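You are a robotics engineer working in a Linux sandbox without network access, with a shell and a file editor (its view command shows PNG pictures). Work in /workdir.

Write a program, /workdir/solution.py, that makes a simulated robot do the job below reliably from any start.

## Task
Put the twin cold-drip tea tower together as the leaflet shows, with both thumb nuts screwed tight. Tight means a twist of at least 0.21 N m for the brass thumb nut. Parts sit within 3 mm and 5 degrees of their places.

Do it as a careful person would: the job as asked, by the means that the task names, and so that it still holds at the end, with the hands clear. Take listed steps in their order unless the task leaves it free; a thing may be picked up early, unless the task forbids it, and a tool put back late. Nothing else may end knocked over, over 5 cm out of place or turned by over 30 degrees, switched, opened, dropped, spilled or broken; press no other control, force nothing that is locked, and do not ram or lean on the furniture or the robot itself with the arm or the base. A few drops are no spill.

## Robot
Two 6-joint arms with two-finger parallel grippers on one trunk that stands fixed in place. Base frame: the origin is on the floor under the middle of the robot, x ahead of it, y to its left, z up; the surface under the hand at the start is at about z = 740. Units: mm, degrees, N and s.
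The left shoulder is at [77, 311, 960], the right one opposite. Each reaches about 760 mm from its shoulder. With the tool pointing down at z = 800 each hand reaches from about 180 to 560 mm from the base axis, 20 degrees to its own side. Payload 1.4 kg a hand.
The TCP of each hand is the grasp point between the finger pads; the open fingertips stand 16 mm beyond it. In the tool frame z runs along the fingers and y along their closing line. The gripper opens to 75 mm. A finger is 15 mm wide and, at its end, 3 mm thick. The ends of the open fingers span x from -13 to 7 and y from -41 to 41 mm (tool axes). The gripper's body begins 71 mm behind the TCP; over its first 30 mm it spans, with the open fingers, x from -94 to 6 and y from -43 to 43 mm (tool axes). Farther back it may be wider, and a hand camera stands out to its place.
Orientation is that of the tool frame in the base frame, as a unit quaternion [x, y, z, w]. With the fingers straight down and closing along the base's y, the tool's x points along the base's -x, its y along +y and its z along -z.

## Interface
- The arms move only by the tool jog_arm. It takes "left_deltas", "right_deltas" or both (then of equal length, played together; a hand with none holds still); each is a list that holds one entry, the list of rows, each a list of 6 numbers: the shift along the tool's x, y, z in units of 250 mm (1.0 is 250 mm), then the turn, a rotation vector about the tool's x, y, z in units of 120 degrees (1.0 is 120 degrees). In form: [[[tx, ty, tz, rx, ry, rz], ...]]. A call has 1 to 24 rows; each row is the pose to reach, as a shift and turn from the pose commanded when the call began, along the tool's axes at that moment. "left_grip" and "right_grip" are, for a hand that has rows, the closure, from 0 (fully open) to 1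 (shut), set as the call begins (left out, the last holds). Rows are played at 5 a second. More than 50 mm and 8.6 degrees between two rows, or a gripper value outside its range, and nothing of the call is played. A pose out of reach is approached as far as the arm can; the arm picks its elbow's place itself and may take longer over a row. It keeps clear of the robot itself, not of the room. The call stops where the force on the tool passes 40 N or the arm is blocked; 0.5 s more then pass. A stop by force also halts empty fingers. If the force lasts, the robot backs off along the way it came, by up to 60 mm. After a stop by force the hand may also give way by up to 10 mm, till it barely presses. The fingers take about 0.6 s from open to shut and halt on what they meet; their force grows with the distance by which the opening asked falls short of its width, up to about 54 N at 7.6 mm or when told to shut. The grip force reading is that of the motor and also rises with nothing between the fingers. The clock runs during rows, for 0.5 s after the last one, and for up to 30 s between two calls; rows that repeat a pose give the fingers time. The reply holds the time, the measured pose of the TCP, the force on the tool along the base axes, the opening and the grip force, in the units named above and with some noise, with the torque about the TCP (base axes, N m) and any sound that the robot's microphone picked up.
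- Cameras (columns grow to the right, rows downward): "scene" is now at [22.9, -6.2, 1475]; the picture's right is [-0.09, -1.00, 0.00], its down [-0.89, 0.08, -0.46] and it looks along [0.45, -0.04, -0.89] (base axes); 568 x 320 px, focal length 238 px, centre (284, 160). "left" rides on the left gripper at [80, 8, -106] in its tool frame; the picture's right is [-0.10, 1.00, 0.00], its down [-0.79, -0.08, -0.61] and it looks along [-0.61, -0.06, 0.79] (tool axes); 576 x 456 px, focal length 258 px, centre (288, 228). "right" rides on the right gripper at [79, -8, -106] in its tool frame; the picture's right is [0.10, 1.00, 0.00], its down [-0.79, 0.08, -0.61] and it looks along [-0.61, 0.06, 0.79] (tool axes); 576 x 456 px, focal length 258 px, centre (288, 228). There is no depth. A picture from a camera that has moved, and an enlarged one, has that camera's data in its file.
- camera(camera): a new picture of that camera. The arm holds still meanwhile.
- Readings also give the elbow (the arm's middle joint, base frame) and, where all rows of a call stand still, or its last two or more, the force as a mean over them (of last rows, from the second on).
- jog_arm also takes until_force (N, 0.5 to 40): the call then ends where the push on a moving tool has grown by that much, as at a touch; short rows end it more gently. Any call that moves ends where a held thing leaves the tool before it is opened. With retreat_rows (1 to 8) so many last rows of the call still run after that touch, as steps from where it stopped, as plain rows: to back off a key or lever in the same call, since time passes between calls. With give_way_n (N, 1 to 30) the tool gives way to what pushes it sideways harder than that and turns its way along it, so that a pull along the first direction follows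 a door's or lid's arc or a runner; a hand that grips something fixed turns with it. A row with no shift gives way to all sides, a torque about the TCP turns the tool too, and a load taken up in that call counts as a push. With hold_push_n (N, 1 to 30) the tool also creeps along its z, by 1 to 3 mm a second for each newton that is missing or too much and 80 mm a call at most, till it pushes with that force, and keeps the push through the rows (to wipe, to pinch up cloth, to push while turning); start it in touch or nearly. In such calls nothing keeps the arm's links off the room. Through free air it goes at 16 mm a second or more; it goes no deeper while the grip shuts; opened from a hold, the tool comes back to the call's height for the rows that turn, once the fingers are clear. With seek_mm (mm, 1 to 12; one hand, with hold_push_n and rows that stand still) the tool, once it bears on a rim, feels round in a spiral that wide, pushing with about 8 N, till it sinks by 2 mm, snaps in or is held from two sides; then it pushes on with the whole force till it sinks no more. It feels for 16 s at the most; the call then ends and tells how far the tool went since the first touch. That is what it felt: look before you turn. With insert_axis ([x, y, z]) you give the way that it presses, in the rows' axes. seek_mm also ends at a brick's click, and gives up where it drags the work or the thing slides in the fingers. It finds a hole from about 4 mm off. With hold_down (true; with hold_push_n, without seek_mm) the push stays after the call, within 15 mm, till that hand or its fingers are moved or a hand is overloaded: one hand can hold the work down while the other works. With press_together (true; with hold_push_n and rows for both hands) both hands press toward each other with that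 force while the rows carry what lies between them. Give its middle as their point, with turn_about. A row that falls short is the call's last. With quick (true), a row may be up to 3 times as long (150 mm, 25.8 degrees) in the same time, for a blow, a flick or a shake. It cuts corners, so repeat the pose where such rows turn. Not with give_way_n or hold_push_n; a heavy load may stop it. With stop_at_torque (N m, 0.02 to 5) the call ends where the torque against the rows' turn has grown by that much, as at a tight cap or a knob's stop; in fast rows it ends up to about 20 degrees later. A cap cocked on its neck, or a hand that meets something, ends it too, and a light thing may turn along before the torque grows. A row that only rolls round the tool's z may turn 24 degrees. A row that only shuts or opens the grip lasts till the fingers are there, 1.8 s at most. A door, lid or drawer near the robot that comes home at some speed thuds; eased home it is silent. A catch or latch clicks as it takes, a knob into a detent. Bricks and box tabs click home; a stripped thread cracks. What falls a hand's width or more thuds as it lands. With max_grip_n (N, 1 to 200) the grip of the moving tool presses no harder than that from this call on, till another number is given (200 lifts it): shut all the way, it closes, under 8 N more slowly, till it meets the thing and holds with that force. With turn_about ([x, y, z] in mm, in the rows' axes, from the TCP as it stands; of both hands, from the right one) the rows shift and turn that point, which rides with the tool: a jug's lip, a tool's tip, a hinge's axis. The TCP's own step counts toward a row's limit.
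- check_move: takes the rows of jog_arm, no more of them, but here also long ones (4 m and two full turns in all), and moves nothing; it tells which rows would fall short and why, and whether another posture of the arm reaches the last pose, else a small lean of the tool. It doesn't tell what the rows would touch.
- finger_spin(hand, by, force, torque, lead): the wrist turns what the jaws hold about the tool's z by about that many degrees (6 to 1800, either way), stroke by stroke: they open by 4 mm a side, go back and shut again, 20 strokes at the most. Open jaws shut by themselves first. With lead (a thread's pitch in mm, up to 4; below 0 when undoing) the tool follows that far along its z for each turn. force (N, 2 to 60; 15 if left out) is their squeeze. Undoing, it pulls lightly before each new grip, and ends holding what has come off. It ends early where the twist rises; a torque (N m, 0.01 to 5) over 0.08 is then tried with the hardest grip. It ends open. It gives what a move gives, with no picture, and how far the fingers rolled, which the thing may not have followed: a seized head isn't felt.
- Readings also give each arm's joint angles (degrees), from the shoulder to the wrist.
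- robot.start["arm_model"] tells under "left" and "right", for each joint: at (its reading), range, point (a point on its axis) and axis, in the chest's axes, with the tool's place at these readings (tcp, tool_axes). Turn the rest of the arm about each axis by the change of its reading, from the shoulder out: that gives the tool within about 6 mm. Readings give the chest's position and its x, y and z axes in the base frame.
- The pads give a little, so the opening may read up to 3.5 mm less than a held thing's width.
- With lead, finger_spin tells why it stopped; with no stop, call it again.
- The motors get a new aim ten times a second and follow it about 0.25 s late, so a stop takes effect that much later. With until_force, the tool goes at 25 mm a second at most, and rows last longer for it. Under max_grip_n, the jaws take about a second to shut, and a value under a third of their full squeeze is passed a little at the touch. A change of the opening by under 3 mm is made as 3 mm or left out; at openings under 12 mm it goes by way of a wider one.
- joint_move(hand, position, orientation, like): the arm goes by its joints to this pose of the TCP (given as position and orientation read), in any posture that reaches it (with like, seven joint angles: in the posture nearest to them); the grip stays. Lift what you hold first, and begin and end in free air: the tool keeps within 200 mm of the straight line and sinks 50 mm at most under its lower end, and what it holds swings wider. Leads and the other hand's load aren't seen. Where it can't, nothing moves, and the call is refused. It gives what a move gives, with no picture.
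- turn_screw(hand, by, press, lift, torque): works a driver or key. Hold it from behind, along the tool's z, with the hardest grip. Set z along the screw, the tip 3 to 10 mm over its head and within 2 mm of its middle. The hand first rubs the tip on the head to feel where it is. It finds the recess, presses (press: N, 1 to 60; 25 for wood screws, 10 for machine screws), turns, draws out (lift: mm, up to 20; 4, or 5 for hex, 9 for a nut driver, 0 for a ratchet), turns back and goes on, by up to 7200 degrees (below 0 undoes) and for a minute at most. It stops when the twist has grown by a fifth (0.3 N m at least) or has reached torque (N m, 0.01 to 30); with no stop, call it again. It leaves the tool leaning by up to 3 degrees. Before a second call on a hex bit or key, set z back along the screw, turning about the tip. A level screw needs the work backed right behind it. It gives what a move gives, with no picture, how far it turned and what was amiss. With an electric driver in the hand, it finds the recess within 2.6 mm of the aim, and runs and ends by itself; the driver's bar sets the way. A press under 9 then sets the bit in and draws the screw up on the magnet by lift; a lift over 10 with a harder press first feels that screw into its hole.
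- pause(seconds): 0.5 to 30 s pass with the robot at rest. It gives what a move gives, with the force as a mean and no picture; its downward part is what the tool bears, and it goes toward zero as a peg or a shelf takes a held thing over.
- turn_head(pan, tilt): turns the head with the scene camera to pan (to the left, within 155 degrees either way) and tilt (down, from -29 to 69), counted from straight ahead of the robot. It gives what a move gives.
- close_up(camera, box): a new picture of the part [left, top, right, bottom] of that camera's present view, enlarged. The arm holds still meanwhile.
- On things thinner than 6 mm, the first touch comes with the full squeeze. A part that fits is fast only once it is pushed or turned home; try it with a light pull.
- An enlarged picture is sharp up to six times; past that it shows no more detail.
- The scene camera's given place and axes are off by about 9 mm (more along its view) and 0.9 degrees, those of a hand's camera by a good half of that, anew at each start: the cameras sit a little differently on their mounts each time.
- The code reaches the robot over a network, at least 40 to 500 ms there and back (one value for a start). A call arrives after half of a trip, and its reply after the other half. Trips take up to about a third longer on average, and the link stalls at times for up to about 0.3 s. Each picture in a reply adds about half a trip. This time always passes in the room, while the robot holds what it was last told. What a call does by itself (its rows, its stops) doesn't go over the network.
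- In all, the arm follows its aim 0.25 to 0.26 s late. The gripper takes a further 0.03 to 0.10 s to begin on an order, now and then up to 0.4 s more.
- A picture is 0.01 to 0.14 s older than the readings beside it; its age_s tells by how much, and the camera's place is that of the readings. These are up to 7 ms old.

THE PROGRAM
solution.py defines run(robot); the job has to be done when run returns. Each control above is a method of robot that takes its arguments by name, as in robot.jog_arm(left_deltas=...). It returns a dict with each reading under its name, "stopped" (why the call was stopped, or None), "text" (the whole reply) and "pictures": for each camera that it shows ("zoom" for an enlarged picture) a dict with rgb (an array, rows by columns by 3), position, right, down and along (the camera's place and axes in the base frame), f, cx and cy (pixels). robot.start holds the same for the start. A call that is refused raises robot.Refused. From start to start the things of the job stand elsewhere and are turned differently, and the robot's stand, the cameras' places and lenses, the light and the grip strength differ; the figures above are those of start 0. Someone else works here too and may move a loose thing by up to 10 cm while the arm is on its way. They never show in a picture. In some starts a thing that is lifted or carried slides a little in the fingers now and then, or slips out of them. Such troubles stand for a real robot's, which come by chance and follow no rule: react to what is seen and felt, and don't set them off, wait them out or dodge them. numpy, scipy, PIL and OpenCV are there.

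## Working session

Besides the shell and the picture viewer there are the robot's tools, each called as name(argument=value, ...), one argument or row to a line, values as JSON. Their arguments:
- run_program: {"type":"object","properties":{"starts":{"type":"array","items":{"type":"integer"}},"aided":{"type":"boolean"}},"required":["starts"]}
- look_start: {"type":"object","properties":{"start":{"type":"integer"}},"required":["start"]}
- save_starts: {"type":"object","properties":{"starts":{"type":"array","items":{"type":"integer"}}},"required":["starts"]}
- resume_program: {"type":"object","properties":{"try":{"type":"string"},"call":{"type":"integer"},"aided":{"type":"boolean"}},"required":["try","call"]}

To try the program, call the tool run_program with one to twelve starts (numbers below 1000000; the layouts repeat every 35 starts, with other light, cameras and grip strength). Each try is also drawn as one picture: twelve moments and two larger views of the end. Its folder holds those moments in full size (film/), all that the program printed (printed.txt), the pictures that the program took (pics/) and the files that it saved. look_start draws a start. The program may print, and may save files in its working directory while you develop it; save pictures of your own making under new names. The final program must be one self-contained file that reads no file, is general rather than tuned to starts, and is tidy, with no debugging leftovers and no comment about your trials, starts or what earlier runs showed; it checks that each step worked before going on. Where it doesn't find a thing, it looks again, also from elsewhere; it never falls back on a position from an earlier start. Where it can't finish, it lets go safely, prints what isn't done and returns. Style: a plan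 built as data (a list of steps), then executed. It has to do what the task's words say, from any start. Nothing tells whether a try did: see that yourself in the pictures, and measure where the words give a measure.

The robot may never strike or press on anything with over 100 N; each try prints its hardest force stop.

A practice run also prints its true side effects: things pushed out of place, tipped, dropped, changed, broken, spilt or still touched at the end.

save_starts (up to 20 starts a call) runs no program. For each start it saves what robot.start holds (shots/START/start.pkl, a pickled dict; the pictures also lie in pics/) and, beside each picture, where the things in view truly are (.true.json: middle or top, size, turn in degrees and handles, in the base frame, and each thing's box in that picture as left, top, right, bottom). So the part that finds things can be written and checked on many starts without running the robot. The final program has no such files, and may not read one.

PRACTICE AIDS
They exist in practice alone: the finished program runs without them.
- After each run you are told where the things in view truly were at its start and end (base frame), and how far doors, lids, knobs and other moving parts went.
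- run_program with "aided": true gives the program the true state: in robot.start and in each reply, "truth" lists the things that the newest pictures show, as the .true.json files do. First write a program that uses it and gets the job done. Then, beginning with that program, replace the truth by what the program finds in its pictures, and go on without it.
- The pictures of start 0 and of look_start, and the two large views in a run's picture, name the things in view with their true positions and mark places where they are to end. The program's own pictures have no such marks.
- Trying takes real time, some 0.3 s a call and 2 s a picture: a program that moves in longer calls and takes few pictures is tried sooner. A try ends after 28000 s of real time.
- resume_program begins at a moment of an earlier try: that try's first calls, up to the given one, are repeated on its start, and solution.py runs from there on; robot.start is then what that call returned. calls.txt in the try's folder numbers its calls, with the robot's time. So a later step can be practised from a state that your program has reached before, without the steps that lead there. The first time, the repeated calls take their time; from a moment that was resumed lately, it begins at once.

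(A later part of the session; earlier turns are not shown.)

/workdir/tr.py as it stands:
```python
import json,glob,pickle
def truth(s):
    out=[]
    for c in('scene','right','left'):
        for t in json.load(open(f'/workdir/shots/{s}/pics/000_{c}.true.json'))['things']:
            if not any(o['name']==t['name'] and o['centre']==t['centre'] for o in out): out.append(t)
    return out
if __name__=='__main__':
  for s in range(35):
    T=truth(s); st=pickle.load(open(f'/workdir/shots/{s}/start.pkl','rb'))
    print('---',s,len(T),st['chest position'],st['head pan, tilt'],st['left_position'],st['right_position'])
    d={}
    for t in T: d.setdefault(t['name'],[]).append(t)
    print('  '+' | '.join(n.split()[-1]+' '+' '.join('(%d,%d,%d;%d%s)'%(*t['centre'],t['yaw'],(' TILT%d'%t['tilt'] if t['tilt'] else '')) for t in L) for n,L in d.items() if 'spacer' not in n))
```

```bash
cd /workdir; cat src/60_survey.py; cat dev/t_plan.py dev/par.sh
```

```text
# ---------------------------------------------------------------------------- finding things

FIELD = (110, 900), (-760, 680)
MAP_STEP = 1.2

# Logarithms of red and of blue over green, against the table's, and how far each may stray.
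TINTS = {
    "base": (0.18, 0.19, 0.08, 0.10), "shelf": (0.38, 0.00, 0.16, 0.22), "spacer": (0.34, -0.85, 0.16, 0.45),
    "flask": (0.045, 0.06, 0.10, 0.11), "chamber": (0.85, -1.10, 0.35, 0.80), "filter": (0.17, 0.17, 0.08, 0.10),
    "tank": (-0.37, 0.47, 0.28, 0.22), "lid": (0.50, -0.13, 0.22, 0.28), "needle": (1.30, -0.25, 0.55, 0.50),
    "nut": (0.55, -1.30, 0.22, 0.75), "caddy": (0.45, -0.70, 0.20, 0.50), "rack": (0.42, -0.45, 0.14, 0.30),
    "leaflet": (0.19, 0.13, 0.08, 0.10),
}
STOCK = {"leaflet": 1, "caddy": 1, "rack": 1, "shelf": 2, "tank": 2, "chamber": 2, "lid": 2, "filter": 2, "flask": 2,
         "spacer": 4, "nut": 2, "needle": 2}
TOPPLES = {"tank": (48, 70, 90, 180), "chamber": (54, 72, 90, 180), "flask": (90, 180), "filter": (100,),
           "needle": (85,), "nut": (90,), "spacer": (90,)}
TIPPY, GLASS = {"tank", "chamber"}, {"tank", "chamber", "flask"}
CLEAR = 1.18          # the least merit, from outline and colour, with which a thing counts as found
CADDY_PLACES = ([("spacer", x, 0, 8) for x in (-90, -30, 30, 90)] + [("nut", x, 60, 80) for x in (-90, -30)]
                + [("needle", x, 60, 3) for x in (30, 90)])


def overhead(rig, xs=FIELD[0], ys=FIELD[1], zoom=3.0):
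    """The head's view of a part of the table, put together from close-ups and turned to look straight down."""
    eye, size = rig.eye(None), np.array(rig.head_lens["rgb"].shape[1::-1])
    down = pose([[0, -1, 0], [-1, 0, 0], [0, 0, -1]], eye[:3, 3])
    f = (eye[2, 3] - TABLE) / MAP_STEP
    corners = np.array(list(itertools.product(xs, ys, [TABLE])))
    local = apply(inverse(down), corners)[:, :2] / MAP_STEP
    centre, extent = -local.min(0), np.ptp(local, axis=0).astype(int)
    rays = (inverse(eye) @ down)[:3, :3] @ np.array([[1, 0, 0.5 - centre[0]], [0, 1, 0.5 - centre[1]], [0, 0, f]])
    pixels = np.clip(rig.pixels(None, corners), 0, size)
    low, high, span = pixels.min(0), pixels.max(0), np.round(size / zoom)
    starts = [np.clip(np.linspace(a, b - s, int(np.ceil((b - a - 2) / (s - 2)))) if b - a > s else [(a + b - s) / 2], 0, n - s)
              for a, b, s, n in zip(low, high, span, size)]
    rgb = np.zeros((extent[1], extent[0], 3), np.uint8)
    for corner in itertools.product(*starts):
        tile = rig.snap(None, np.r_[np.floor(corner), np.floor(corner) + span])
        lens = np.array([[tile["f"], 0, tile["cx"] - 0.5], [0, tile["f"], tile["cy"] - 0.5], [0, 0, 1]])
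        cv2.warpPerspective(np.ascontiguousarray(tile["rgb"]), lens @ rays, tuple(extent), rgb,
                            cv2.INTER_LINEAR | cv2.WARP_INVERSE_MAP, cv2.BORDER_TRANSPARENT)
    return rig.view(None, rgb, f, centre, camera_pose(rig.head_lens), inverse(eye) @ down)


def table_tint(tints):
    """The tint that prevails among those of points on the table."""
    return np.median(tints[np.abs(tints - np.median(tints, 0)).max(1) < 0.3], 0)


class TableMap:
    """What an overhead view tells of the table: its extent, where it is bare, and what has changed since the first such view."""

    def __init__(self, rig, view):
        self.view, self.camera, self.first = view, rig.eye(None) @ view.turn, rig.map.first if rig.map else view.rgb
        tints = cv2.blur(view.tints(), (5, 5))
        bare = np.abs(tints - table_tint(tints[::9, ::9].reshape(-1, 2))).max(2) < 0.13
        self.distances = MAP_STEP * cv2.distanceTransform(bare.astype(np.uint8), cv2.DIST_L2, 3)
        corner = self.camera[:2, 3] + MAP_STEP * view.centre[::-1]
        xs, ys = (corner[k] - MAP_STEP * np.flatnonzero((self.distances > 8).mean(1 - k) > 0.12) for k in (0, 1))
        self.extent = np.array([(FIELD[0][0], xs.max()), (ys.min(), ys.max())])
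        now, then = (np.log(cv2.blur(np.float32(rgb), (3, 3)) + 15) for rgb in (view.rgb, self.first))
        self.changed = cv2.blur(np.abs(now - then).max(2), (5, 5)) > 0.06

    def look_past(self, things):
        """Takes the table to be bare under and behind the things."""
        bare = np.uint8(self.distances > 0)
        for thing in things:
            outline = thing.centre() + 1.3 * (thing.corners() - thing.centre())
            cv2.fillConvexPoly(bare, cv2.convexHull(np.int32(self.view.project(apply(inverse(self.camera), outline)))), 1)
        self.distances = MAP_STEP * cv2.distanceTransform(bare, cv2.DIST_L2, 3)

    def at(self, image, points):
        return self.view.pick(image, self.view.project(apply(inverse(self.camera), points)))

    def bare_around(self, points):
        """How far it is from beneath each point to the nearest spot that is not bare table."""
        inside = np.minimum(points[..., :2] - self.extent[:, 0], self.extent[:, 1] - points[..., :2]).min(-1)
        return np.minimum(self.at(self.distances, points * (1, 1, 0) + TABLE * UP), inside - 15)

    def unseen(self, points, things):
        return ~self.view.visible(self.camera, apply(inverse(self.camera), points), planes_of(things))

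    def may_be_new(self, points, unseen):
        """Whether something may have come to be at each set of points."""
        return unseen | (self.at(self.changed, points).mean(-1) > 0.6)


def resting_poses(kind, toppled):
    """The ways in which a thing may rest on the table with its middle over the origin."""
    shape = SHAPES[kind]
    if kind in BULKY:
        turns = spin(2, np.arange(*BULKY[kind], 3) * DEG)
    elif toppled:
        turns = [spin(2, a * DEG) @ spin(1, tilt * DEG) for tilt in TOPPLES[kind] for a in range(0, 360, 12 if tilt < 180 else 360)]
    else:
        turns = [np.eye(4)]
    lift = 9 if kind == "shelf" else 0
    return [moved(T, np.r_[-apply(T, shape.centre())[:2], TABLE + lift - apply(T, np.vstack(shape.corners))[:, 2].min()]) for T in turns]


def with_ledges(rig, spots):
    """The spots on the table, and above them those on the flat tops of known things."""
    layers = [spots]
    for thing in [thing for thing in rig.things if thing.kind in BULKY and thing.kind != "leaflet"]:
        for planes, corners in zip(thing.planes(), thing.shape.corners):
            top = apply(thing.T, corners)[:, 2].max()
            if np.ptp(corners[:, 1]) > 30:
                layers.append(spots[((spots + (top - 4) * UP) @ planes[:, :3].T + planes[:, 3]).max(1) < 0] + (top - TABLE) * UP)
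    return np.vstack(layers)


class Scan:
    """The search for one kind of thing in a region of the table that a view shows."""

    def __init__(self, rig, view, kind, region):
        self.rig, self.view, self.kind, self.shape = rig, view, kind, SHAPES[kind]
        self.camera, self.others = rig.eye(view.hand) @ view.turn, planes_of(rig.things)
        self.back, self.step = inverse(self.camera), 8 if kind in BULKY else 3.5
        self.spots = np.stack(np.meshgrid(*(np.arange(*span, self.step) for span in region), 0), -1).reshape(-1, 3)
        ground = apply(self.back, self.spots[::max(1, len(self.spots) // 1500)] + TABLE * UP)
        self.ground = ground[view.visible(self.camera, ground, self.others)]
        self.swatches = np.vstack([self.shape.core()[:16], np.outer([5, 8, 10, 12, 14] * (kind in TIPPY), UP)])

    def likeness(self):
        """How much each pixel's tint is the kind's. From a hand's camera, sheen may wash it out toward white."""
        tints, (own, white, leeways) = self.view.tints(), np.float32([TINTS[self.kind][:2], TINTS["leaflet"][:2], TINTS[self.kind][2:]])
        tints -= table_tint(self.view.pick(tints, self.view.project(self.ground)))
        alike = [(1 - 0.3 * sheen) / (1 + (((tints - own - sheen * (white - own)) / leeways) ** 2).sum(2) ** 2)
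                 for sheen in ((0, 0.35, 0.65) if self.view.hand else (0,))]
        return np.where(self.view.covered, 0.5, np.max(alike, 0))

    def pixels(self, T, points, spots):
        return self.view.project(apply(self.back @ T, points).astype(np.float32) + np.float32(spots @ self.camera[:3, :3])[:, None])

    def colours(self, T, spots):
        return self.view.pick(self.likeness, self.pixels(T, self.swatches, spots)).mean(1)

    def scores(self, T, spots, colours):
        """How much the picture looks like the thing at a pose shifted to each of the spots."""
        points, normals, _, scale = self.view.outline(self.camera, self.shape, moved(T, spots[colours.argmax()]), self.others[:0], 1.75 * self.step)
        if len(points) < 10:
            return 0 * colours
        blur = min((0, 1.2, 2.5, 5), key=lambda b: abs(b - 0.4 * self.step * scale))
        return self.view.match(self.pixels(T, points, spots), normals, blur) * (0.4 + 0.6 * colours)

    def candidates(self):
        """The poses that look most like the thing, with their scores, best first."""
        if len(self.ground) < 20:
            return []
        mishap, view, groups, found = self.kind in self.rig.lost, self.view, [], []
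        poses = resting_poses(self.kind, False) + (resting_poses(self.kind, True) if self.kind in (self.rig.lost | TIPPY) & set(TOPPLES) else [])
        spots = with_ledges(self.rig, self.spots) if mishap else self.spots
        near = apply(poses[0], self.shape.core()).mean(0) + 3 * self.step * np.array([(0, 0, 0), (1, 0, 0), (-1, 0, 0), (0, 1, 0), (0, -1, 0)])
        pixels = self.pixels(np.eye(4), near, spots)
        spots = spots[view.inside(pixels[:, 0], -15) & (view.pick(self.likeness, pixels).max(1) > 0.5)]
        spots = spots[np.any([view.visible(self.camera, apply(self.back, spots + point), self.others) for point in near[1:]], 0)]
        cells = np.floor(spots / (0.042 * self.step * np.median(np.linalg.norm(self.ground, axis=1)))) @ (1, 1000, 0.001)
        for members in (np.float32(spots[cells == cell]) for cell in np.unique(cells)):
            unseen = mishap and self.rig.map.unseen(members + (TABLE + 12) * UP, self.rig.things)
            for T in poses:
                colours = self.colours(T, members)
                if self.kind not in TIPPY and (members[0, 2] > 0 or not standing(T)):
                    colours *= self.rig.map.may_be_new(apply(T, self.swatches[:8]) + members[:, None], unseen & bool(view.hand))
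                if colours.max() > 0.3:
                    good = colours > 0.55 * colours.max()
                    groups.append((T, members[good], colours[good]))
        for T, members, colours in sorted(groups, key=lambda group: -group[2].max())[:600]:
            scores = self.scores(T, members, colours)
            for _ in range(2):
                at = members[scores.argmax()]
                found.append((scores.max(), moved(T, at)))
                scores[np.linalg.norm(members - at, axis=1) < 30] = 0
        return sorted(found, key=lambda entry: -entry[0])

    def merit(self, thing, sighting):
        """How sure it is that a fitted thing is there. What is hidden, unsteady or was refuted before counts against it."""
        here = np.zeros((1, 3))
        score = self.scores(thing.T, here, self.colours(thing.T, here))[0]
        poise = 0 if standing(thing.T) else -0.05 if thing.T[2, 2] < np.cos(40 * DEG) else -0.3
        refutations = sum(k == self.kind and np.linalg.norm(centre - thing.centre()) < 25 for k, centre in self.rig.refuted)
        sharpness = 2 * (sighting.quality - 0.66) if self.view.hand and self.kind not in GLASS else 0
        missing = max(0, (80 if self.kind in BULKY and self.kind != "leaflet" else 40) - sighting.count)
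        TRACE(thing, [sighting.quality, score, sighting.count])
        return sighting.quality + min(score, 0.95) + sharpness + poise - 0.2 * refutations - 0.012 * missing


def overlaps(thing, others):
    inner = np.c_[apply(thing.T, thing.shape.core()), np.ones(len(thing.shape.core()))]
    return any(((other.planes() @ inner.T).max(1).min(0) < -1).mean() > 0.1
               or other.kind == thing.kind and np.linalg.norm(other.centre() - thing.centre()) < 25 for other in others)


def find(rig, view, kind, count, region=FIELD, calibrated=True):
    """Adds up to count things of a kind that the view clearly shows and that are not known yet. Doubtful ones become leads."""
    scan, fitted, tried, added = Scan(rig, view, kind, region), [], [], []
    for score, T in scan.candidates():
        thing = Thing(SHAPES[kind], T, kind)
        if len(tried) >= 5 * count + 3 or score < 0.25:
            break
        if sum(np.linalg.norm(thing.centre() - centre) < 30 for centre in tried) < (2 if standing(T) else 6) and not overlaps(thing, rig.things):
            tried.append(thing.centre())
            fit = Fit(rig, {thing: 5}, calibrated)
            sighting = fit.spot(view, thing, least=0.5)
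            fit.commit()
            ray = scan.camera[:3, 3] - thing.centre()
            thing.T = moved(thing.T, ray / ray[2] * max(TABLE - thing.corners()[:, 2].min() - 1.5, 0))
            if sighting.used:
                fitted.append((scan.merit(thing, sighting), thing))
    for merit, thing in sorted(fitted, key=lambda entry: -entry[0]):
        if len(added) < count and not overlaps(thing, rig.things):
            NOTE("found" if merit > CLEAR else "lead", kind, thing.centre(), float(np.degrees(np.arccos(np.clip(thing.T[2, 2], -1, 1)))), thing.__dict__.get("note"), float(merit))
            if merit > CLEAR:
                added.append(thing)
                rig.things.append(thing)
            elif not view.hand and all(k != kind or np.linalg.norm(place - thing.centre()) > 25 for k, place in rig.leads):
                rig.leads.append((kind, thing.centre()))
    return added


def locate(rig, views, thing, reaches, against_tower=False, either_way=False):
    """Fits a thing to the views within each of the reaches, if need be end for end too. Gives the best fit or None, and the sightings.

    A shelf is first fitted to the head's view, as a hand's may show no more than its end."""
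    outcomes, believed = [], thing.T
    order = sorted(views, key=lambda view: thing.kind == "shelf" and view.hand is not None)
    turned = believed @ moved(spin(1, np.pi), 2 * thing.shape.core().mean(0) * UP)
    for (rank, reach), thing.T in itertools.product(enumerate(reaches), [believed] + [turned] * either_way):
        if rank < 2 or not outcomes:
            fit = Fit(rig, {thing: reach})
            for view in views * against_tower:
                fit.spot_tower(view, {thing}, least=0.4)
            seen = {view: fit.spot(view, thing, least=0.42) for view in order}
            sightings = [seen[view] for view in views]
            NOTE("   locate", thing.kind, reach, [s.quality for s in sightings], [s.count for s in sightings])
            if any(s.used for s in sightings):
                quality = np.average([s.quality for s in sightings], weights=[min(s.count, 100) for s in sightings])
                outcomes.append((quality - 0.04 * (rank + (thing.T is turned)), fit, sightings))
    thing.T = believed
    return max(outcomes, key=lambda outcome: outcome[0], default=(0, None, sightings))[1:]
# dry run of the planner on surveyed rigs
from off import *
def pitch(T): return np.degrees(np.arctan2(np.hypot(*T[:2,2]),-T[2,2]))*np.sign(-T[2,0])
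from tr import truth
def world(s):
    st=pickle.load(open(f'/workdir/shots/{s}/start.pkl','rb'))
    class R: start=st
    rig=Rig(R);out=[]
    for t in truth(s):
        k=t['name'].split()[-1]
        if k=='needle': continue
        if t['tilt']==0 or k=='shelf': out.append(Thing(SHAPES[k],shift(*t['centre'][:2],t['centre'][2]-t['size'][2]/2)@spin(2,t['yaw']*DEG),k))
    sp=[t for t in out if t.kind=='spacer'];C=pose(sp[0].T[:3,:3],np.mean([t.T[:3,3] for t in sp],0)-8*UP)
    out+=[Thing(SHAPES['caddy'],C,'caddy')]+[Thing(SHAPES[k],C@shift(*p),k) for k,*p in CADDY_PLACES if k!='spacer']
    rig.things=out;rig.base=b=[t for t in out if t.kind=='base'][0];b.seat=np.eye(4);b.T=b.T@spin(2,np.pi*(b.T[0,0]>0))
    old=[Thing(t.shape,t.T) for t in out]
    class M: bare_around=lambda p:clearance((p*(1,1,0)+(TABLE+15)*UP).reshape(-1,1,3),np.zeros(1),old,60).reshape(p.shape[:-1])
    rig.map=M
    return rig

def shuffle(rig,seed):
    # a new layout: small parts thrown anew among the big ones, big ones jittered
    rng=np.random.default_rng(seed);cad=caddy_of(rig);load=[t for t in rig.loose() if in_caddy(cad,t)];shelves=[t for t in rig.things if t.kind=='shelf']
    small=[t for t in movable(rig) if t.kind!='shelf'];groups=[[rig.base],[cad]+load,shelves]+[[t] for t in rig.things if t.kind=='rack']+[[t] for t in small]
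    placed=[t for t in rig.things if t.kind=='leaflet']
    for g in groups:
        for k in range(3000):
            c=g[0].centre()*(1,1,0);big=g[0].kind in BULKY;w=min(1,30/(k+1)) if g[0] is rig.base else 1
            to=c+rng.normal(size=3)*(25,40,0)*w*(1+k/300) if big else np.array([rng.uniform(200,560),rng.uniform(-480,480),0])
            M=shift(*to)@spin(2,rng.normal()*10*DEG)@shift(*-c)
            if not big and min(np.hypot(to[0]-60,abs(to[1])-300),999)>560: continue
            P=np.vstack([apply(M@t.T,t.shape.skin(15)) for t in g])
            if P[:,0].min()>150 and (not placed or clearance(P[None],np.zeros(len(P)),placed,40)[0]>22): break
        for t in g: t.T=M@t.T
        placed+=g
    old=[Thing(t.shape,t.T) for t in rig.things if t.kind in BULKY and t.kind!='shelf']+[Thing(Shape().box((-125,125),(-62,62),(0,30)),pose(shelves[0].T[:3,:3],np.mean([t.T[:3,3]*(1,1,0) for t in shelves],0)+TABLE*UP))]
    class M: bare_around=lambda p:np.minimum(clearance((p*(1,1,0)+(TABLE+15)*UP).reshape(-1,1,3),np.zeros(1),old,60).reshape(p.shape[:-1]),np.minimum(p[...,0]-180,530-np.abs(p[...,1])))
    rig.map=M
def dry(rig):
    o=[]
    for h in rig.hands: h.q=h.aim=PARKED
    rig.travel=rig.look=lambda *a,**k:None
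    def tk(rig,p,g):
        h=g.hand;h.held=p;p.T=g.source@g.pick@inverse(g.place);h.grip=inverse(g.place)
        o.append('%s%s:%s%d%s/%.0f'%(p.kind[:2],'~'*(not standing(g.source)),h.name[0],round(pitch(g.place)),'@%d'%round(abs(g.place[0,3]),-1) if p.kind=='shelf' else '',g.ease))
    def pd(rig,h,T): h.held.T=T;h.held=None;o[-1]=o[-1].upper()+'>(%d,%d)'%tuple(T[:2,3])
    def lg(rig,h): h.held=None
    def cs(rig,v,p,st): p.seat=shift(st.x,0,st.z);return True
    def do(rig,ps):
        p=max(ps,key=lambda t:t.centre()[0]*(t.centre()[0]<270))
        if p.kind!='shelf' or p.centre()[0]>270: raise Trouble('nohand')
        h,T,_,pull,M=plan_drag(rig,p);p.T=M@p.T;o.append('DRAG:%s%d'%(h.name[0],np.linalg.norm(pull)))
    sol.take,sol.put_down,sol.let_go,sol.check_seat,sol.draw_out=tk,pd,lg,cs,do
    sol.lift_off=sol.follow_tower=sol.enter=sol.bring_home=lambda *a:1
    sol.NOTE=lambda *a:a[0]=='blocker' and o.append('BLOCKER') or a[0]=='drag' and os.environ.get('DRAG') and print(*[np.round(v,2) if not isinstance(v,str) else v for v in a])
    bring_forward(rig,None)
    for st in PLAN[2:]:
        seat=shift(st.x,0,st.z);T=rig.base.T@seat
        if st.action is screw_tight:
            n=built(rig,'nut',st);n.seat=seat;n.T=T
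            try: h,tools,w=plan_stroke(rig,n,NUT_OPENING);o.append('S:%s%d/%d'%(h.name[0],pitch(tools[0]),STROKE_STEP*(len(tools)-1)))
            except Trouble: o.append('S:XXXX')
            continue
        try: fit_part(rig,st)
        except Trouble as t:
            c=[t for t in rig.loose() if t.kind==st.kind];o.append(st.kind[:2]+(':XXXX%s'%[p.centre()[:2].astype(int).tolist() for p in c] if c else ':none'))
            p=c[0] if c else Thing(SHAPES[st.kind],T,st.kind);rig.things+=[p]*(not c);p.T=T;p.seat=seat
    return o
def load(run):
    if '.' in run: rig=world(int(run.split('.')[0]));shuffle(rig,int(run.replace('.','')));return rig
    return world(int(run)) if run.isdigit() else rig_of(sorted(glob.glob(run+'/ck_*'))[0])
if __name__=='__main__':
  for run in sys.argv[1:]:
    rig=load(run);t0=time.time();o=dry(rig)
    if not os.environ.get('ALL'): o=[w for w in o if w!=w.lower() and not (w[:2]=='S:' and 'X' not in w) or w.endswith(('/0','/1','/2'))]
    print(run[-12:],int(run.split('start')[-1].split('.')[0])%35,rig.base.T[:2,3].astype(int),round(heading(rig.base.T)/DEG),' '.join(o),'%.0fs'%(time.time()-t0),flush=True)
# par.sh script args... : runs the script on the args in two processes
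export OPENBLAS_NUM_THREADS=1; s=$1; shift; printf '%s\n' "$@" | xargs -P2 -n1 python3 $s 2>&1
```

```bash
cd /workdir; cat src/50_rig.py; cat dev/off.py dev/harness.py
```

```text
# ---------------------------------------------------------------------------- hands and cameras

FULL_WIDTH, EMPTY = 75.0, 5.0
PARKED = np.array([-100, -10, 105, 80, 90, 0]) * DEG
ROW_SHIFT, ROW_TURN = 44.0, 7.8 * DEG
LAG = np.array([0.2, 0.3, 0.4, 0.45, 0.15, 0.25]) * DEG
MOST_BIAS = np.array([0.9, 1.3, 1.3, 3, 2, 3]) * DEG


class Trouble(Exception):
    """Something did not work as meant."""


class Blocked(Trouble):
    """A move was stopped."""


def camera_pose(picture):
    u, _, v = np.linalg.svd(np.transpose([picture["right"], picture["down"], picture["along"]]))
    return pose(u @ v, picture["position"])


class Hand(Linkage):
    """One arm: what its motors read, what they were last told, and what it holds."""

    def __init__(self, name, start):
        super().__init__(1 if name == "left" else -1)
        self.name, self.q, self.aim, self.drift = name, None, None, 0
        self.held, self.grip, self.origin = None, None, None
        self.note(start)
        self.aim, self.bias, self.in_step = self.q, np.zeros(6), False
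        self.lens, self.eye_error = start["pictures"][name], np.eye(4)
        self.mount = inverse(self.forward(self.q)) @ camera_pose(self.lens)
        self.body, self.fingers = hand_shape(self.side), [finger_shape(side) for side in SIDES]
        self.finger_skins = [finger.skin(8) for finger in self.fingers]
        self.skins = [(link, shape.skin(32), 14) for link, shape in LINK_SHAPES.items()] + [(6, self.body.skin(15), 4)]

    def note(self, reply):
        T = pose(Rotation.from_quat(reply[self.name + "_orientation"]).as_matrix(), reply[self.name + "_position"])
        q = self.backward(T)
        if np.isnan(q).any():
            q = np.delete(reply[self.name + "_joint angles"], 2) * DEG
        if self.q is not None and abs(q[0] - self.q[0]) > 0.06 * DEG:
            self.drift = np.sign(self.aim[0] - q[0])
        self.q, self.width = q, reply[self.name + "_width"]

    def tool(self):
        return self.true_frames(self.q, self.drift)[6]

    def wanted(self):
        """The pose that the arm was last meant to take; its aim lies beyond that by the bias."""
        return self.true_frames(self.aim - self.bias)[6]

    def efforts(self, way):
        """How many rows' worth each step between the postures is."""
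        poses = self.forward(way)
        steps = inverse(poses[:-1]) @ poses[1:]
        return np.max([np.linalg.norm(steps[:, :3, 3], axis=1) / ROW_SHIFT, Rotation.from_matrix(steps[:, :3, :3]).magnitude() / ROW_TURN,
                       np.abs(np.diff(way, axis=0)).max(1) / (12 * DEG)], 0)

    def eye(self):
        return self.tool() @ self.mount @ self.eye_error

    def parts(self):
        frames = self.true_frames(self.q, self.drift)
        return ([Thing(shape, frames[link]) for link, shape in LINK_SHAPES.items()] + [Thing(self.body, frames[6])]
                + [Thing(finger, frames[6] @ shift(0, side * self.width / 2, 0)) for side, finger in zip(SIDES, self.fingers)])

    def load(self):
        return apply(self.grip, self.held.shape.skin(12)) if self.held else None

    def points(self, q, width, load=None):
        """Points on the arm's surface at each posture, and the extra room that each is to be given."""
        frames = self.true_frames(q).astype(np.float32)
        skins = self.skins + [(6, skin + (0, side * width / 2, 0), 0) for side, skin in zip(SIDES, self.finger_skins)]
        if load is not None:
            skins = skins + [(6, load, 0)]
        points = np.concatenate([apply(frames[:, link], skin).astype(np.float32) for link, skin, _ in skins], 1)
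        return points, np.concatenate([np.full(len(skin), room, np.float32) for _, skin, room in skins])


def clearance(points, extra, things, enough, floor=-np.inf):
    """For each set of points, its least distance from the things and the floor, up to what is enough."""
    gaps = np.minimum(points[..., 2] - floor - extra, enough)
    flat, flat_gaps, flat_extra = points.reshape(-1, 3), gaps.reshape(-1), np.tile(extra, len(points))
    x, y, z = np.ascontiguousarray(flat.T)
    for thing in things:
        corners = thing.corners()
        low, high = corners.min(0) - enough - 14, corners.max(0) + enough + 14
        near = np.flatnonzero((z < high[2]) & (y > low[1]) & (y < high[1]) & (x > low[0]) & (x < high[0]))
        if len(near):
            planes, local = thing.planes().astype(np.float32), flat[near].T
            depth = np.min([(solid[:, :3] @ local + solid[:, 3:]).max(0) for solid in planes], 0)
            flat_gaps[near] = np.minimum(flat_gaps[near], depth - flat_extra[near])
    return gaps.min(1)


class Rig:
    """The robot's controls, in calibrated terms, and the things known to be around it."""

    def __init__(self, robot):
        self.robot, self.things, self.fences, self.base, self.map = robot, [], [], None, None
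        self.lost, self.refuted, self.leads, self.caddy_load = set(), [], [], []
        self.random, self.variety = np.random.default_rng(0), 0.0
        self.hands = [Hand(name, robot.start) for name in ("left", "right")]
        self.head_lens, self.head_error, self.head_swing = robot.start["pictures"]["scene"], np.eye(4), np.zeros(6)

    def call(self, control, **arguments):
        try:
            reply = getattr(self.robot, control)(**arguments)
        except self.robot.Refused as refusal:
            raise Trouble(f"{control} was refused: {refusal}") from None
        if "left_position" in reply:
            for hand in self.hands:
                hand.note(reply)
                if hand.held:
                    hand.held.T = hand.tool() @ hand.grip
        return reply

    def play(self, hand, postures, opening=None, **options):
        """Plays one row for each posture. The opening, in mm, is set as the first row begins."""
        if np.isnan(postures).any():
            raise Trouble(f"a move is out of the {hand.name} arm's reach")
        if not hand.in_step and np.any(postures != hand.aim):
            self.catch_up(hand)
        way = np.vstack([hand.aim, postures])
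        postures = np.vstack([np.linspace(a, b, int(0.93 * effort) + 2)[1:] for a, b, effort in zip(way, way[1:], hand.efforts(way))])
        for first in range(0, len(postures), 24):
            part = np.array(postures[first:first + 24])
            steps = inverse(hand.forward(hand.aim)) @ hand.forward(part)
            rows = np.c_[steps[:, :3, 3] / 250, Rotation.from_matrix(steps[:, :3, :3]).as_rotvec() / (120 * DEG)]
            if opening is not None:
                options[hand.name + "_grip"] = float(np.clip(1 - opening / FULL_WIDTH, 0, 1))
            before, hand.aim = hand.aim, part[-1]
            try:
                reply = self.call("jog_arm", **{hand.name + "_deltas": [rows.tolist()]}, **options)
            except Trouble:
                hand.aim = before
                raise
            if reply["stopped"] or "out of reach" in reply["text"] or np.abs(hand.aim - hand.q).max() > 12 * DEG:
                hand.aim, hand.in_step = hand.q, False
                raise Blocked(reply["stopped"] or f"the {hand.name} arm fell short")
            if hand.held and hand.width < EMPTY:
                raise Trouble(f"the {hand.held.kind} has slipped out of the fingers")
        return reply

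    def catch_up(self, hand):
        """Makes the arm's present pose its aim, which is unknown at the start and after a stop. If refused, it is tried again later."""
        T = hand.forward(hand.q)
        hand.aim, hand.bias = hand.q, np.zeros(6)
        with contextlib.suppress(Trouble):
            self.call("joint_move", hand=hand.name, position=T[:3, 3].tolist(),
                      orientation=Rotation.from_matrix(T[:3, :3]).as_quat().tolist(), like=np.insert(hand.q / DEG, 2, 0).tolist())
            hand.in_step = True

    def rows_along(self, hand, way):
        """Postures for rows that follow a dense way and ease off at both of its ends."""
        effort = np.r_[0, np.cumsum(hand.efforts(way) + 1e-9)]
        count = int(effort[-1]) + 3
        speeds = np.minimum(1, 0.35 * np.minimum(np.arange(count) + 1, count - np.arange(count)))
        marks = np.cumsum(speeds) / speeds.sum() * effort[-1]
        return np.transpose([np.interp(marks, effort, angles) for angles in way.T])

    def swing(self, hand, corners, opening=None):
        """Moves through the postures, straight in joint angles."""
        corners = [hand.aim] + list(corners)
        legs = [self.rows_along(hand, np.linspace(a, b, 30)) for a, b in zip(corners, corners[1:])]
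        return self.play(hand, np.vstack(legs), opening)

    def other(self, hand):
        return self.hands[hand is self.hands[0]]

    def holder(self, thing):
        return next((hand for hand in self.hands if hand.held is thing), None)

    def tower(self):
        return [thing for thing in self.things if thing.seat is not None]

    def loose(self):
        return [thing for thing in self.things if thing.seat is None]

    def obstacles(self, hand):
        return [thing for thing in self.things if thing is not hand.held] + self.fences + self.other(hand).parts()

    def room(self, hand, q, width, obstacles, load=None, enough=30):
        """Clearance at each posture; far below zero beyond the joints' range. Gaps to the arm's own body count double."""
        gaps, good = np.full(len(q), -99.0), np.flatnonzero(leeway(q) > 0)
        upper_arm, wrist = Thing(LINK_SHAPES[1], np.eye(4)), len(hand.skins[0][1]) + len(hand.skins[1][1])
        for first in range(0, len(good), 200):
            chunk = good[first:first + 200]
            points, extra = hand.points(q[chunk], width, load)
            from_shoulder = apply(inverse(hand.true_frames(q[chunk])[:, 1]).astype(np.float32), points[:, wrist:])
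            gaps[chunk] = np.min([clearance(points, extra, obstacles, enough, TABLE),
                                  2 * clearance(points[:, wrist:], extra[wrist:] + 2, [DECK, TRUNK], enough / 2),
                                  2 * clearance(from_shoulder, extra[wrist:], [upper_arm], enough / 2)], 0)
        return gaps

    def route(self, hand, goal, width, margin=30):
        """Postures that lead to the goal with room to spare; near a tight end less room will do."""
        obstacles, load = self.obstacles(hand), hand.load()
        ends = np.clip([hand.aim, goal], LIMITS[0] + 1e-3, LIMITS[1] - 1e-3)
        end_rooms, end_places = self.room(hand, ends, width, obstacles, load, margin), hand.forward(ends)[:, :3, 3]

        def free(a, b):
            way = np.linspace(a, b, int(np.abs(b - a).max() / (2 * DEG)) + 3)
            away = np.linalg.norm(hand.forward(way)[:, None, :3, 3] - end_places, axis=2)
            needed = np.minimum((end_rooms - 2 + 0.25 * np.maximum(away - 20, 0)).min(1), margin - 1)
            return all((self.room(hand, way[k::4], width, obstacles, load, margin) >= needed[k::4]).all() for k in (2, 0, 1, 3))

        if free(*ends):
            return [goal]
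        tools = hand.true_frames(ends)[:, 6]
        offsets = [[0, 0, up] - back * T[:3, 2] for T in tools for up in (0, 50, 110, 180, 260) for back in (0, 50, 110)]
        vias = np.vstack([hand.angles_for(moved(np.repeat(tools, 15, 0), offsets)),
                          ends.mean(0) + self.random.normal(size=(150, 6)) * (np.abs(ends[1] - ends[0]) / 2 + 25 * DEG), [PARKED]])
        nodes = np.vstack([ends, vias[self.room(hand, vias, width, obstacles, load, margin) >= min(margin - 1, end_rooms.min())]])
        lengths = np.abs((nodes[:, None] - nodes) * (1.3, 1.3, 1, 0.8, 0.7, 0.6)).max(2) + 0.25
        lengths[0, 1] = lengths[1, 0] = np.inf
        proven = set()
        for _ in range(250):
            before = dijkstra(lengths, indices=1, return_predecessors=True)[1]
            if before[0] < 0:
                break
            chain = [0]
            while chain[-1] != 1:
                chain.append(before[chain[-1]])
            for a, b in zip(chain, chain[1:]):
                if (a, b) not in proven and not free(nodes[a], nodes[b]):
                    lengths[a, b] = lengths[b, a] = np.inf
                    break
                proven.add((a, b))
            else:
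                return list(nodes[chain[1:-1]]) + [goal]
        if margin > 12:
            return self.route(hand, goal, width, margin / 2)
        raise Trouble(f"no free way for the {hand.name} arm")

    def travel(self, hand, goal, opening=None, margin=30):
        if np.abs(goal - hand.aim).max() > 0.1 * DEG or opening is not None:
            self.swing(hand, self.route(hand, goal, max(hand.width, opening or 0), margin), opening)
            hand.bias = np.zeros(6)

    def glide(self, hand, T, pace=10, **options):
        """Moves the tool straight to a pose by about the pace, in mm, for each row."""
        start = hand.wanted()
        twist = twist_of(inverse(start) @ T)
        count = int(max(np.linalg.norm(twist[:3]) / pace, np.linalg.norm(twist[3:]) / (0.3 * pace * DEG))) + 1
        way = hand.angles_for(np.array([blend(start, T, share) for share in np.r_[1:count + 1, count] / count]))
        if leeway(way).min() < -1:
            raise Trouble(f"a straight move is out of the {hand.name} arm's reach")
        return self.play(hand, way + hand.bias, **options)

    def settle(self, hand, T, back, tolerance, points=((0, 0, 0),), tries=6):
        """Comes up to a pose from behind, again and again, till friction lets the tool's points stop close enough."""
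        goal = hand.angles_for(T)
        away = np.clip(7 * (hand.angles_for(moved(T, 2 * back)) - goal), -5 * DEG, 5 * DEG)
        flips = np.where(np.abs(away) < 0.8 * DEG, list(itertools.product((1, -1), repeat=6)), 1)
        aways = flips * np.sign(away) * np.maximum(np.abs(away), 1.2 * DEG)
        away = aways[self.room(hand, goal + aways, hand.width, self.obstacles(hand), hand.load(), 5).argmax()]
        NOTE("   flipped", bool((away != aways[0]).any()))
        if not hand.bias.any():
            hand.bias = -LAG * np.sign(away)
        for attempt in range(tries):
            self.play(hand, goal + hand.bias + np.outer([0.7, 1, 1, 0.75, 0.5, 0.3, 0.13, 0, 0], away))
            misses = apply(hand.tool(), points) - apply(T, points)
            miss = np.linalg.norm(misses - 0.7 * np.outer(misses @ back, back), axis=1).max()
            if miss < tolerance * (1 + 0.15 * attempt):
                break
            hand.bias = np.clip(hand.bias + (0.55 if attempt else 0.8) * np.clip(goal - hand.q, -DEG, DEG), -MOST_BIAS, MOST_BIAS)
            if attempt and misses.mean(0) @ back > 6:
                raise Blocked(f"something is in the {hand.name} hand's way")

    def set_opening(self, hand, opening, **options):
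        self.play(hand, hand.aim[None], opening, **options)

    def turn_head(self, pan, tilt):
        self.call("turn_head", pan=pan, tilt=tilt)
        self.head_lens = self.call("camera", camera="scene")["pictures"]["scene"]

    def eye(self, hand):
        """Pose of a hand's camera, or of the head's for no hand."""
< truncated lines 284-306 >
...       view.hand, view.given, view.turn, view.stances = hand, given, turn, {h: (tuple(h.q), h.drift) for h in self.hands}
        return view


class Fit(Adjustment):
    """An adjustment whose cameras ride on the robot. Reaches tell for some things by how many mm they may be off."""

    def __init__(self, rig, reaches=(), calibrated=True):
        super().__init__()
        self.rig, self.reaches, self.jitter = rig, {rig.base: 0.25, **dict(reaches)}, (0.12 if calibrated else 0.06) * DEG
        self.tools, self.cameras, self.arms, self.anchors = {}, {}, {}, {}
        self.head = self.node(np.eye(4), np.c_[spread(0.6, 0.05), rig.head_swing] if calibrated else spread((7, 7, 11), 0.8))
        for hand in rig.hands:
            root = self.node(hand.trunk @ hand.links[0], spread(0.3, 0.02) if calibrated else spread((12, 4, 4), (0.3, 0.7, 0)))
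            eye = self.node(hand.eye_error, spread(0.35, 0.05) if calibrated else spread(2.8, 0.45))
            joints = np.full(6, 0.04) if calibrated else np.array([1.0, 0.4, 0.8, 2.8, 1.5, 1.9])
            self.arms[hand] = root, eye, self.unknowns(6), self.unknowns(6), joints * DEG, FLEX * (0 if calibrated else 0.3)

    def tool(self, hand, view):
        key = hand, view.stances[hand]
        if key not in self.tools:
            root, _, offsets, flexes, offset_sigmas, flex_sigmas = self.arms[hand]
            q, noise = np.array(key[1][0]), self.unknowns(6)
            node, torques = Node(root, inverse(hand.links[0])), hand.weight_torques(q)
            for j, step in enumerate(hand.steps(hand.true_angles(q, key[1][1]))):
                basis = np.outer(np.eye(6)[3 + AXES[j]] * hand.signs[j], [offset_sigmas[j], flex_sigmas[j] * torques[j], self.jitter])
                node = Node(node, step, np.array([offsets[j], flexes[j], noise[j]]), basis)
            self.tools[key] = Node(node, FLANGE)
        return self.tools[key]

    def camera(self, view):
        if view not in self.cameras:
            if view.hand:
                mount = Node(self.tool(view.hand, view), inverse(view.hand.forward(np.array(view.stances[view.hand][0]))) @ view.given)
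                node = under(mount, self.arms[view.hand][1])
            else:
                node = Node(None, view.given @ self.rig.head_error, self.head.columns, self.head.basis)
            self.cameras[view] = Node(node, view.turn)
        return self.cameras[view]

    def anchor(self, thing):
        """The node of a thing, with the freedom that its situation leaves it. A held thing's is in the tool frame."""
        if thing not in self.anchors:
            reach, holder, parent, T = self.reaches.get(thing, 2.0), self.rig.holder(thing), None, thing.T
            about = pose(spin(2, heading(T))[:3, :3], thing.centre())
            if holder:
                about, T, doubts = np.eye(4), holder.grip, spread((reach, 0.7, reach), (0.25 * reach, 1.2 * reach, 0.25 * reach))
            elif thing is self.rig.base:
                doubts = spread((reach, reach, 0), (0, 0, reach / 3))
            elif thing.seat is not None:
                parent, T = self.anchor(self.rig.base), inverse(self.rig.base.T) @ T
                about, doubts = T, spread(reach / 3, reach / (10 if thing.kind == "shelf" else 3))
                if thing.kind == "nut":
                    doubts = spread((0.2, 0.2, reach / 2), 0)
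            elif thing.kind == "shelf":
                doubts = spread((reach, reach, min(reach, 5)), (min(reach, 5), min(reach / 2, 3), reach / 2))
            elif thing.kind in BULKY:
                doubts = spread((reach, reach, 0), (0, 0, reach / 2))
            elif standing(T) and (T[2, 3] < TABLE + 14 or thing.kind == "nut"):
                doubts = spread((reach, reach, min(reach, 3) if thing.kind in ("tank", "chamber") else 0.5), (0.7, 0.7, 0))
            else:
                doubts = spread((reach, reach, min(reach, 2.5)), 1.5 * reach)
            self.anchors[thing] = Node(self.node(about, doubts, parent), inverse(about) @ T)
        return self.anchors[thing]

    def place(self, thing, view):
        holder = self.rig.holder(thing)
        return under(self.tool(holder, view), self.anchor(thing)) if holder else self.anchor(thing)

    def spot(self, view, thing, **options):
        others = planes_of(t for t in self.rig.things if t is not thing)
        return self.see(view, self.camera(view), self.place(thing, view), thing.shape, others, **options)

    def spot_tower(self, view, without=(), **options):
        """Fits all that is built so far as one shape."""
        shape, built = Shape(), [thing for thing in self.rig.tower() if thing not in without]
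        for thing in built:
            shape.join(thing.shape, inverse(self.rig.base.T) @ thing.T)
        others = planes_of(t for t in self.rig.things if t not in built)
        return self.see(view, self.camera(view), self.anchor(self.rig.base), shape, others, slack=0.25, **options)

    def commit(self):
        """Makes the estimate what is known of the things."""
        if self.rig.base in self.anchors:
            change = self.pose(self.anchors[self.rig.base]) @ inverse(self.rig.base.T)
            for thing in self.rig.tower():
                thing.T = change @ thing.T
        for thing, node in self.anchors.items():
            holder, thing.T = self.rig.holder(thing), self.pose(node)
            if holder:
                holder.grip, thing.T = thing.T, holder.tool() @ thing.T

    def trim_head(self):
        """Takes over what the estimate tells of the head's swing about the base, and leaves that much less doubt of it."""
        rig, k = self.rig, self.head.columns[-1]
        rig.head_error = rig.head_error @ nudge(rig.head_swing * self.x[k])
        rig.head_swing = rig.head_swing * max(self.covariance()[k, k] ** 0.25, 0.06 * DEG / np.linalg.norm(rig.head_swing[3:]))

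    def adopt(self):
        """Makes the estimate the robot's calibration."""
        self.rig.head_error = self.rig.head_error @ self.pose(self.head)
        for hand, (root, eye, offsets, flexes, offset_sigmas, flex_sigmas) in self.arms.items():
            hand.trunk, hand.eye_error = self.pose(root) @ inverse(hand.links[0]), self.pose(eye)
            hand.offsets, hand.flex = hand.offsets + offset_sigmas * self.x[offsets], hand.flex + flex_sigmas * self.x[flexes]
# offline rig from a checkpoint, and views from stored pickles
import os,sys,pickle,time,glob;sys.path[:0]=['/workdir/dev','/workdir']
import sol
from sol import *
np.set_printoptions(precision=2,suppress=True,linewidth=170)
def rig_of(path):
    st=pickle.load(open(path,'rb'))
    class R: start=st['start']
    rig=Rig(R)
    for k in 'head_lens head_error head_swing lost refuted leads caddy_load'.split():
        if k in st: setattr(rig,k,st[k])
    maps=sorted(glob.glob(os.path.dirname(path)+'/v/*_map.pkl'));maps=[m for m in maps if int(os.path.basename(m)[:4])<=st['n']]
    for m in maps[:1]+maps[1:][-1:]: rig.map=TableMap(rig,views_of(rig,m)[0])
    for d in st['things']:
        t=Thing(SHAPES[d['kind']],d['T'],d['kind']);t.__dict__.update(d);rig.things.append(t)
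    rig.base=rig.things[st['base']]
    if rig.map: rig.map.look_past(t for t in movable(rig) if t.kind!='shelf')
    for h,d in zip(rig.hands,st['hands']): h.__dict__.update(d);h.held=None if d['held'] is None else rig.things[d['held']]
    return rig
def views_of(rig,path):
    out=[]
    for d in pickle.load(open(path,'rb')):
        v=View(np.ascontiguousarray(cv2.imdecode(d['jpg'],1)[:,:,::-1]),d['f'],d['centre']+.5,d['blockers'])
        v.hand=next((h for h in rig.hands if h.name==d['hand']),None);v.given,v.turn,v.stances=d['given'],d['turn'],dict(zip(rig.hands,d['stances']));v.things=d['things']
        for h in rig.hands: h.q,h.drift=np.array(v.stances[h][0]),v.stances[h][1]
        out.append(v)
    return out
def fmt(a):
    if isinstance(a,(list,tuple,np.ndarray)) and len(a) and not isinstance(a[0],str): return str(np.round(np.array(a,float),2).tolist()).replace(', ',' ').replace('.0 ',' ').replace('.0]',']')
    return '%.2f'%a if isinstance(a,float) else str(a)
def talk(): sol.NOTE=lambda *a:print('  ',*map(fmt,a))
import pickle,time,os,builtins,sys,traceback,glob,resource
sys.path[:0]=['/workdir/dev','/workdir']
import viz
np.set_printoptions(precision=2,suppress=True,linewidth=200)
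_f=open('out.txt','w');T0=time.time();cv2.setNumThreads(1)
def print(*a): builtins.print(*a,file=_f,flush=True)
class Spy:
    def __init__(s,robot): s.r=robot;s.start=robot.start;s.Refused=robot.Refused;s.log=[('start',{},s.strip(robot.start))];s.n=0;s.t=robot.start.get('t',0);s.seen=[];s.tf=open('truth.txt','w');s.truths(robot.start);s.last=robot.start
    def strip(s,r):
        d=dict(r); d['pictures']={k:{a:b for a,b in v.items() if a!='rgb'} for k,v in r.get('pictures',{}).items()}; return d
    def truths(s,r):
        for t in r.get('truth') or []:
            if not any(o['name']==t['name'] and o['centre']==t['centre'] for o in s.seen[-60:]):
                s.seen.append(t);builtins.print('#%d'%s.n,t['name'],t['centre'],t.get('yaw'),t.get('tilt'),file=s.tf,flush=True)
    def __getattr__(s,name):
        def f(**kw):
            if time.time()-T0>BUDGET: raise RuntimeError('dev budget over')
            s.n+=1;r=getattr(s.r,name)(**kw);s.log.append((name,{k:np.float32(v) if k.endswith('deltas') else v for k,v in kw.items()},s.strip(r)));s.t=r.get('t',s.t);s.truths(r)
            if 'left_moment' in r: s.last=r
            if r.get('stopped'): print('   STOP',s.n,name,r['stopped'])
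            extra=r.get('text','');extra=extra[extra.find('head pan'):].split('\n')[1:] if name=='jog_arm' else []
            if extra: print('   TEXT',s.n,extra)
            return r
        return f
    def save(s): pickle.dump(s.log,open('log.pkl','wb'))
    def stamp(s): return '[#%d t%.0f real%.0f cpu%.0f %dMB]'%(s.n,s.t,time.time()-T0,time.process_time(),resource.getrusage(resource.RUSAGE_SELF).ru_maxrss/1024)
HAND_STATE='q bias aim drift width in_step trunk offsets flex eye_error grip origin'.split()
RIG_STATE='head_lens head_error head_swing lost refuted leads caddy_load'.split()
def checkpoint(rig,tag,**extra):
    spy=rig.robot;idx=lambda t:rig.things.index(t) if t in rig.things else None
    st=dict(start=spy.start,t=spy.t,n=spy.n,base=idx(rig.base),extra=extra,**{k:getattr(rig,k) for k in RIG_STATE},
        things=[{k:v for k,v in t.__dict__.items() if k!='shape'} for t in rig.things],hands=[dict({k:getattr(h,k) for k in HAND_STATE},held=idx(h.held)) for h in rig.hands])
    pickle.dump(st,open('ck_%04d.pkl'%spy.n,'wb'));print('CK',tag,spy.stamp())
def restore(spy,path):
    st=pickle.load(open(path,'rb'));spy.start=st['start'];spy.n=st['n'];rig=Rig(spy)
    for k in RIG_STATE:
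        if k in st: setattr(rig,k,st[k])
    maps=sorted(glob.glob(os.path.dirname(path)+'/v/*_map.pkl'));maps=[m for m in maps if int(os.path.basename(m)[:4])<=st['n']]
    for m in maps[:1]+maps[-1:]:
        d=pickle.load(open(m,'rb'))[0];v=View(np.ascontiguousarray(cv2.imdecode(d['jpg'],1)[:,:,::-1]),d['f'],d['centre']+.5,d['blockers']);v.turn=d['turn'];rig.map=TableMap(rig,v)
        os.makedirs('v',exist_ok=True);open('v/'+os.path.basename(m),'wb').write(open(m,'rb').read())
    for d in st['things']:
        t=Thing(SHAPES[d['kind']],d['T'],d['kind']);t.__dict__.update(d);rig.things.append(t)
    rig.base=rig.things[st['base']];rig.map.look_past(t for t in movable(rig) if t.kind!='shelf')
    for h,d in zip(rig.hands,st['hands']): h.__dict__.update(d);h.held=None if d['held'] is None else rig.things[d['held']]
    return rig,st['extra']
SPY=[None]
def begin(robot):
    spy=SPY[0]=Spy(robot)
    if robot.start.get('t',0.5)==0 and robot.start.get('pictures'): return Rig(spy),{}
    return restore(spy,open('/workdir/dev/resume.txt').read().strip())
def fmt(a):
    if isinstance(a,np.ndarray) and a.shape==(6,): a=a/[1,1,1,DEG,DEG,DEG]
    if isinstance(a,(list,tuple,np.ndarray)) and len(a) and not isinstance(a[0],str): return str(np.round(np.array(a,float),2).tolist()).replace(', ',' ').replace('.0 ',' ').replace('.0]',']')
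    return '%.2f'%a if isinstance(a,float) else str(a)
def NOTE(*a): print('  #%d'%SPY[0].n,*map(fmt,a))
def FORCE(h): return SPY[0].last[h.name+'_contact_force']
def MOMENT(h): return SPY[0].last[h.name+'_moment']
def packed(rig,v,eye,things): return dict(jpg=cv2.imencode('.jpg',v.rgb[:,:,::-1],[1,97,cv2.IMWRITE_JPEG_SAMPLING_FACTOR,cv2.IMWRITE_JPEG_SAMPLING_FACTOR_444])[1],f=v.f,centre=v.centre,blockers=v.blockers,hand=v.hand and v.hand.name,eye=eye,things=things,given=v.given,turn=v.turn,stances=[v.stances[h] for h in rig.hands])
def KEEP_VIEW(rig,v,name):
    os.makedirs('v',exist_ok=True);n='v/%04d_%s'%(SPY[0].n,name)
    pickle.dump([packed(rig,v,rig.eye(v.hand)@v.turn,[(t.kind,t.T,False) for t in rig.things])],open(n+'.pkl','wb'))
    I=np.ascontiguousarray((255*(v.rgb/255.)**.8).astype(np.uint8));cam=rig.eye(v.hand)@v.turn
    for t in rig.things:
        P=v.outline(cam,t.shape,t.T,np.zeros((0,FACES,4)),7)[0]
        for p in v.project(apply(inverse(cam)@t.T,P)): cv2.circle(I,(int(p[0]*16),int(p[1]*16)),12,(255,0,255),-1,cv2.LINE_AA,4)
    cv2.imwrite(n+'.jpg',I[:,:,::-1])
def TRACE(fit,name):
    if fit is None: return
    if isinstance(fit,Thing): fit.note=name;return
    views=list(dict.fromkeys(s.view for s in fit.tried))
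    NOTE(name,' | '.join(' '.join('%s:%.2f/%d'%(s.kind[:2],s.quality,s.count) for s in fit.tried if s.view is v) for v in views))
    os.makedirs('v',exist_ok=True)
    pickle.dump([packed(fit.rig,v,fit.pose(fit.camera(v)),[(t.kind,fit.pose(fit.place(t,v)) if t in fit.anchors else t.T,t in fit.anchors) for t in fit.rig.things]) for v in views],open('v/%04d_%s.pkl'%(SPY[0].n,name),'wb'))
    viz.sheet([viz.overlay(fit,[s for s in fit.tried if s.view is v],1) for v in views[(name=='calibration'):]],'v/%04d_%s.jpg'%(SPY[0].n,name),1800)
_spot=Fit.spot
def spot(self,view,thing,**k):
    s=_spot(self,view,thing,**k);s.kind=thing.kind;self.__dict__.setdefault('tried',[]).append(s);return s
Fit.spot=spot
_st=Fit.spot_tower
def spot_tower(self,view,*a,**k):
    s=_st(self,view,*a,**k);s.kind='TW';self.__dict__.setdefault('tried',[]).append(s);return s
Fit.spot_tower=spot_tower
_gather=gather
def gather(rig,view,*a,**k):
    _gather(rig,view,*a,**k);KEEP_VIEW(rig,view,'search' if view.hand else 'map')
def run(robot):
    rig,extra=begin(robot);spy=rig.robot
    try:
        for k in range(extra.get('step',0),LAST):
            print('STEP',k,PLAN[k])
            if not carry_out(rig,PLAN[k]):
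                print('GAVE UP');free_hands(rig,PLAN[k]);break
            checkpoint(rig,'done %d'%k,step=k+1)
        else: print('FINISHED')
        for h in rig.hands: rig.travel(h,PARKED)
        KEEP_VIEW(rig,rig.look(None,tower_corners(rig),10),'end')
    except Exception: print(traceback.format_exc())
    finally: spy.save();print('END',spy.stamp())
LAST=len(PLAN);BUDGET=4500
```

```bash
cd /workdir; ALL=1 bash dev/par.sh dev/t_plan.py runs/028_start109 4 runs/033_start179 runs/034_start179
```

```text
4 4 [460  27] -105 FL:L-10/3>(345,200) sp:l60/5 sp:l60/5 fl:r50/11 fl:l40/12 sh:r56@130/8 ch:r40/12 ch:l60/11 fi:l30/12 fi:l50/11 sp:l40/5 sp:l50/5 DRAG:l60 SH:L44@50/8>(395,-175) sh:r52@0/8 nu:l80/11 nu:l80/11 S:l50/129 S:r50/129 ta:l40/12 ta:r40/12 li:none li:none ne:l70/9 ne:l70/9 52s
028_start109 4 [461  23] -105 sp:l60/5 sp:l60/5 fl:l60/12 BLOCKER TA:L30/12>(370,175) fl:r-10/9 SH~:L0@0/7>(270,75) sh:r48@60/2 ch:r40/12 ch~:r-40/12 fi:l30/12 fi:l50/11 sp:l40/5 sp:l50/5 DRAG:l59 SH:L0@0/9>(270,-25) sh:r52@0/8 nu:l80/11 nu:l80/11 S:l50/129 S:r50/129 ta:r50/12 ta:r40/12 li:r50/5 li:r50/5 ne:l70/9 ne:l70/9 57s
033_start179 4 [458  27] -105 sp:l60/5 sp:l60/5 fl:l60/12 FL:L-40/0>(320,100) fl:l40/12 sh~:r56@130/8 ch:r40/12 ch:l70/6 fi:l30/12 fi:l50/11 sp:l40/5 sp:l50/5 DRAG:l59 SH:L0@30/9>(320,125) sh:r44@0/8 nu:l80/11 nu:l80/11 S:l49/129 S:r50/129 ta:l40/12 ta:r40/12 li:r50/5 li:r50/5 ne:l70/9 ne:l70/9 57s
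034_start179 4 [461  26] -105 FL:R-30/0>(520,-350) sp:l60/5 sp:l60/5 fl:l60/12 fl:r-10/9 DRAG:l60 SH:L0@0/9>(320,125) sh:r48@60/2 ch:r40/12 ch:l60/10 fi:l30/12 fi:l50/11 sp:l40/5 sp:l50/5 sh:XXXX[[342, 419]] nu:l80/11 nu:l80/11 S:l50/129 S:r49/129 ta:l40/12 ta:r40/12 li:r50/5 li:r50/5 ne:l80/10 ne:l70/9 56s
```

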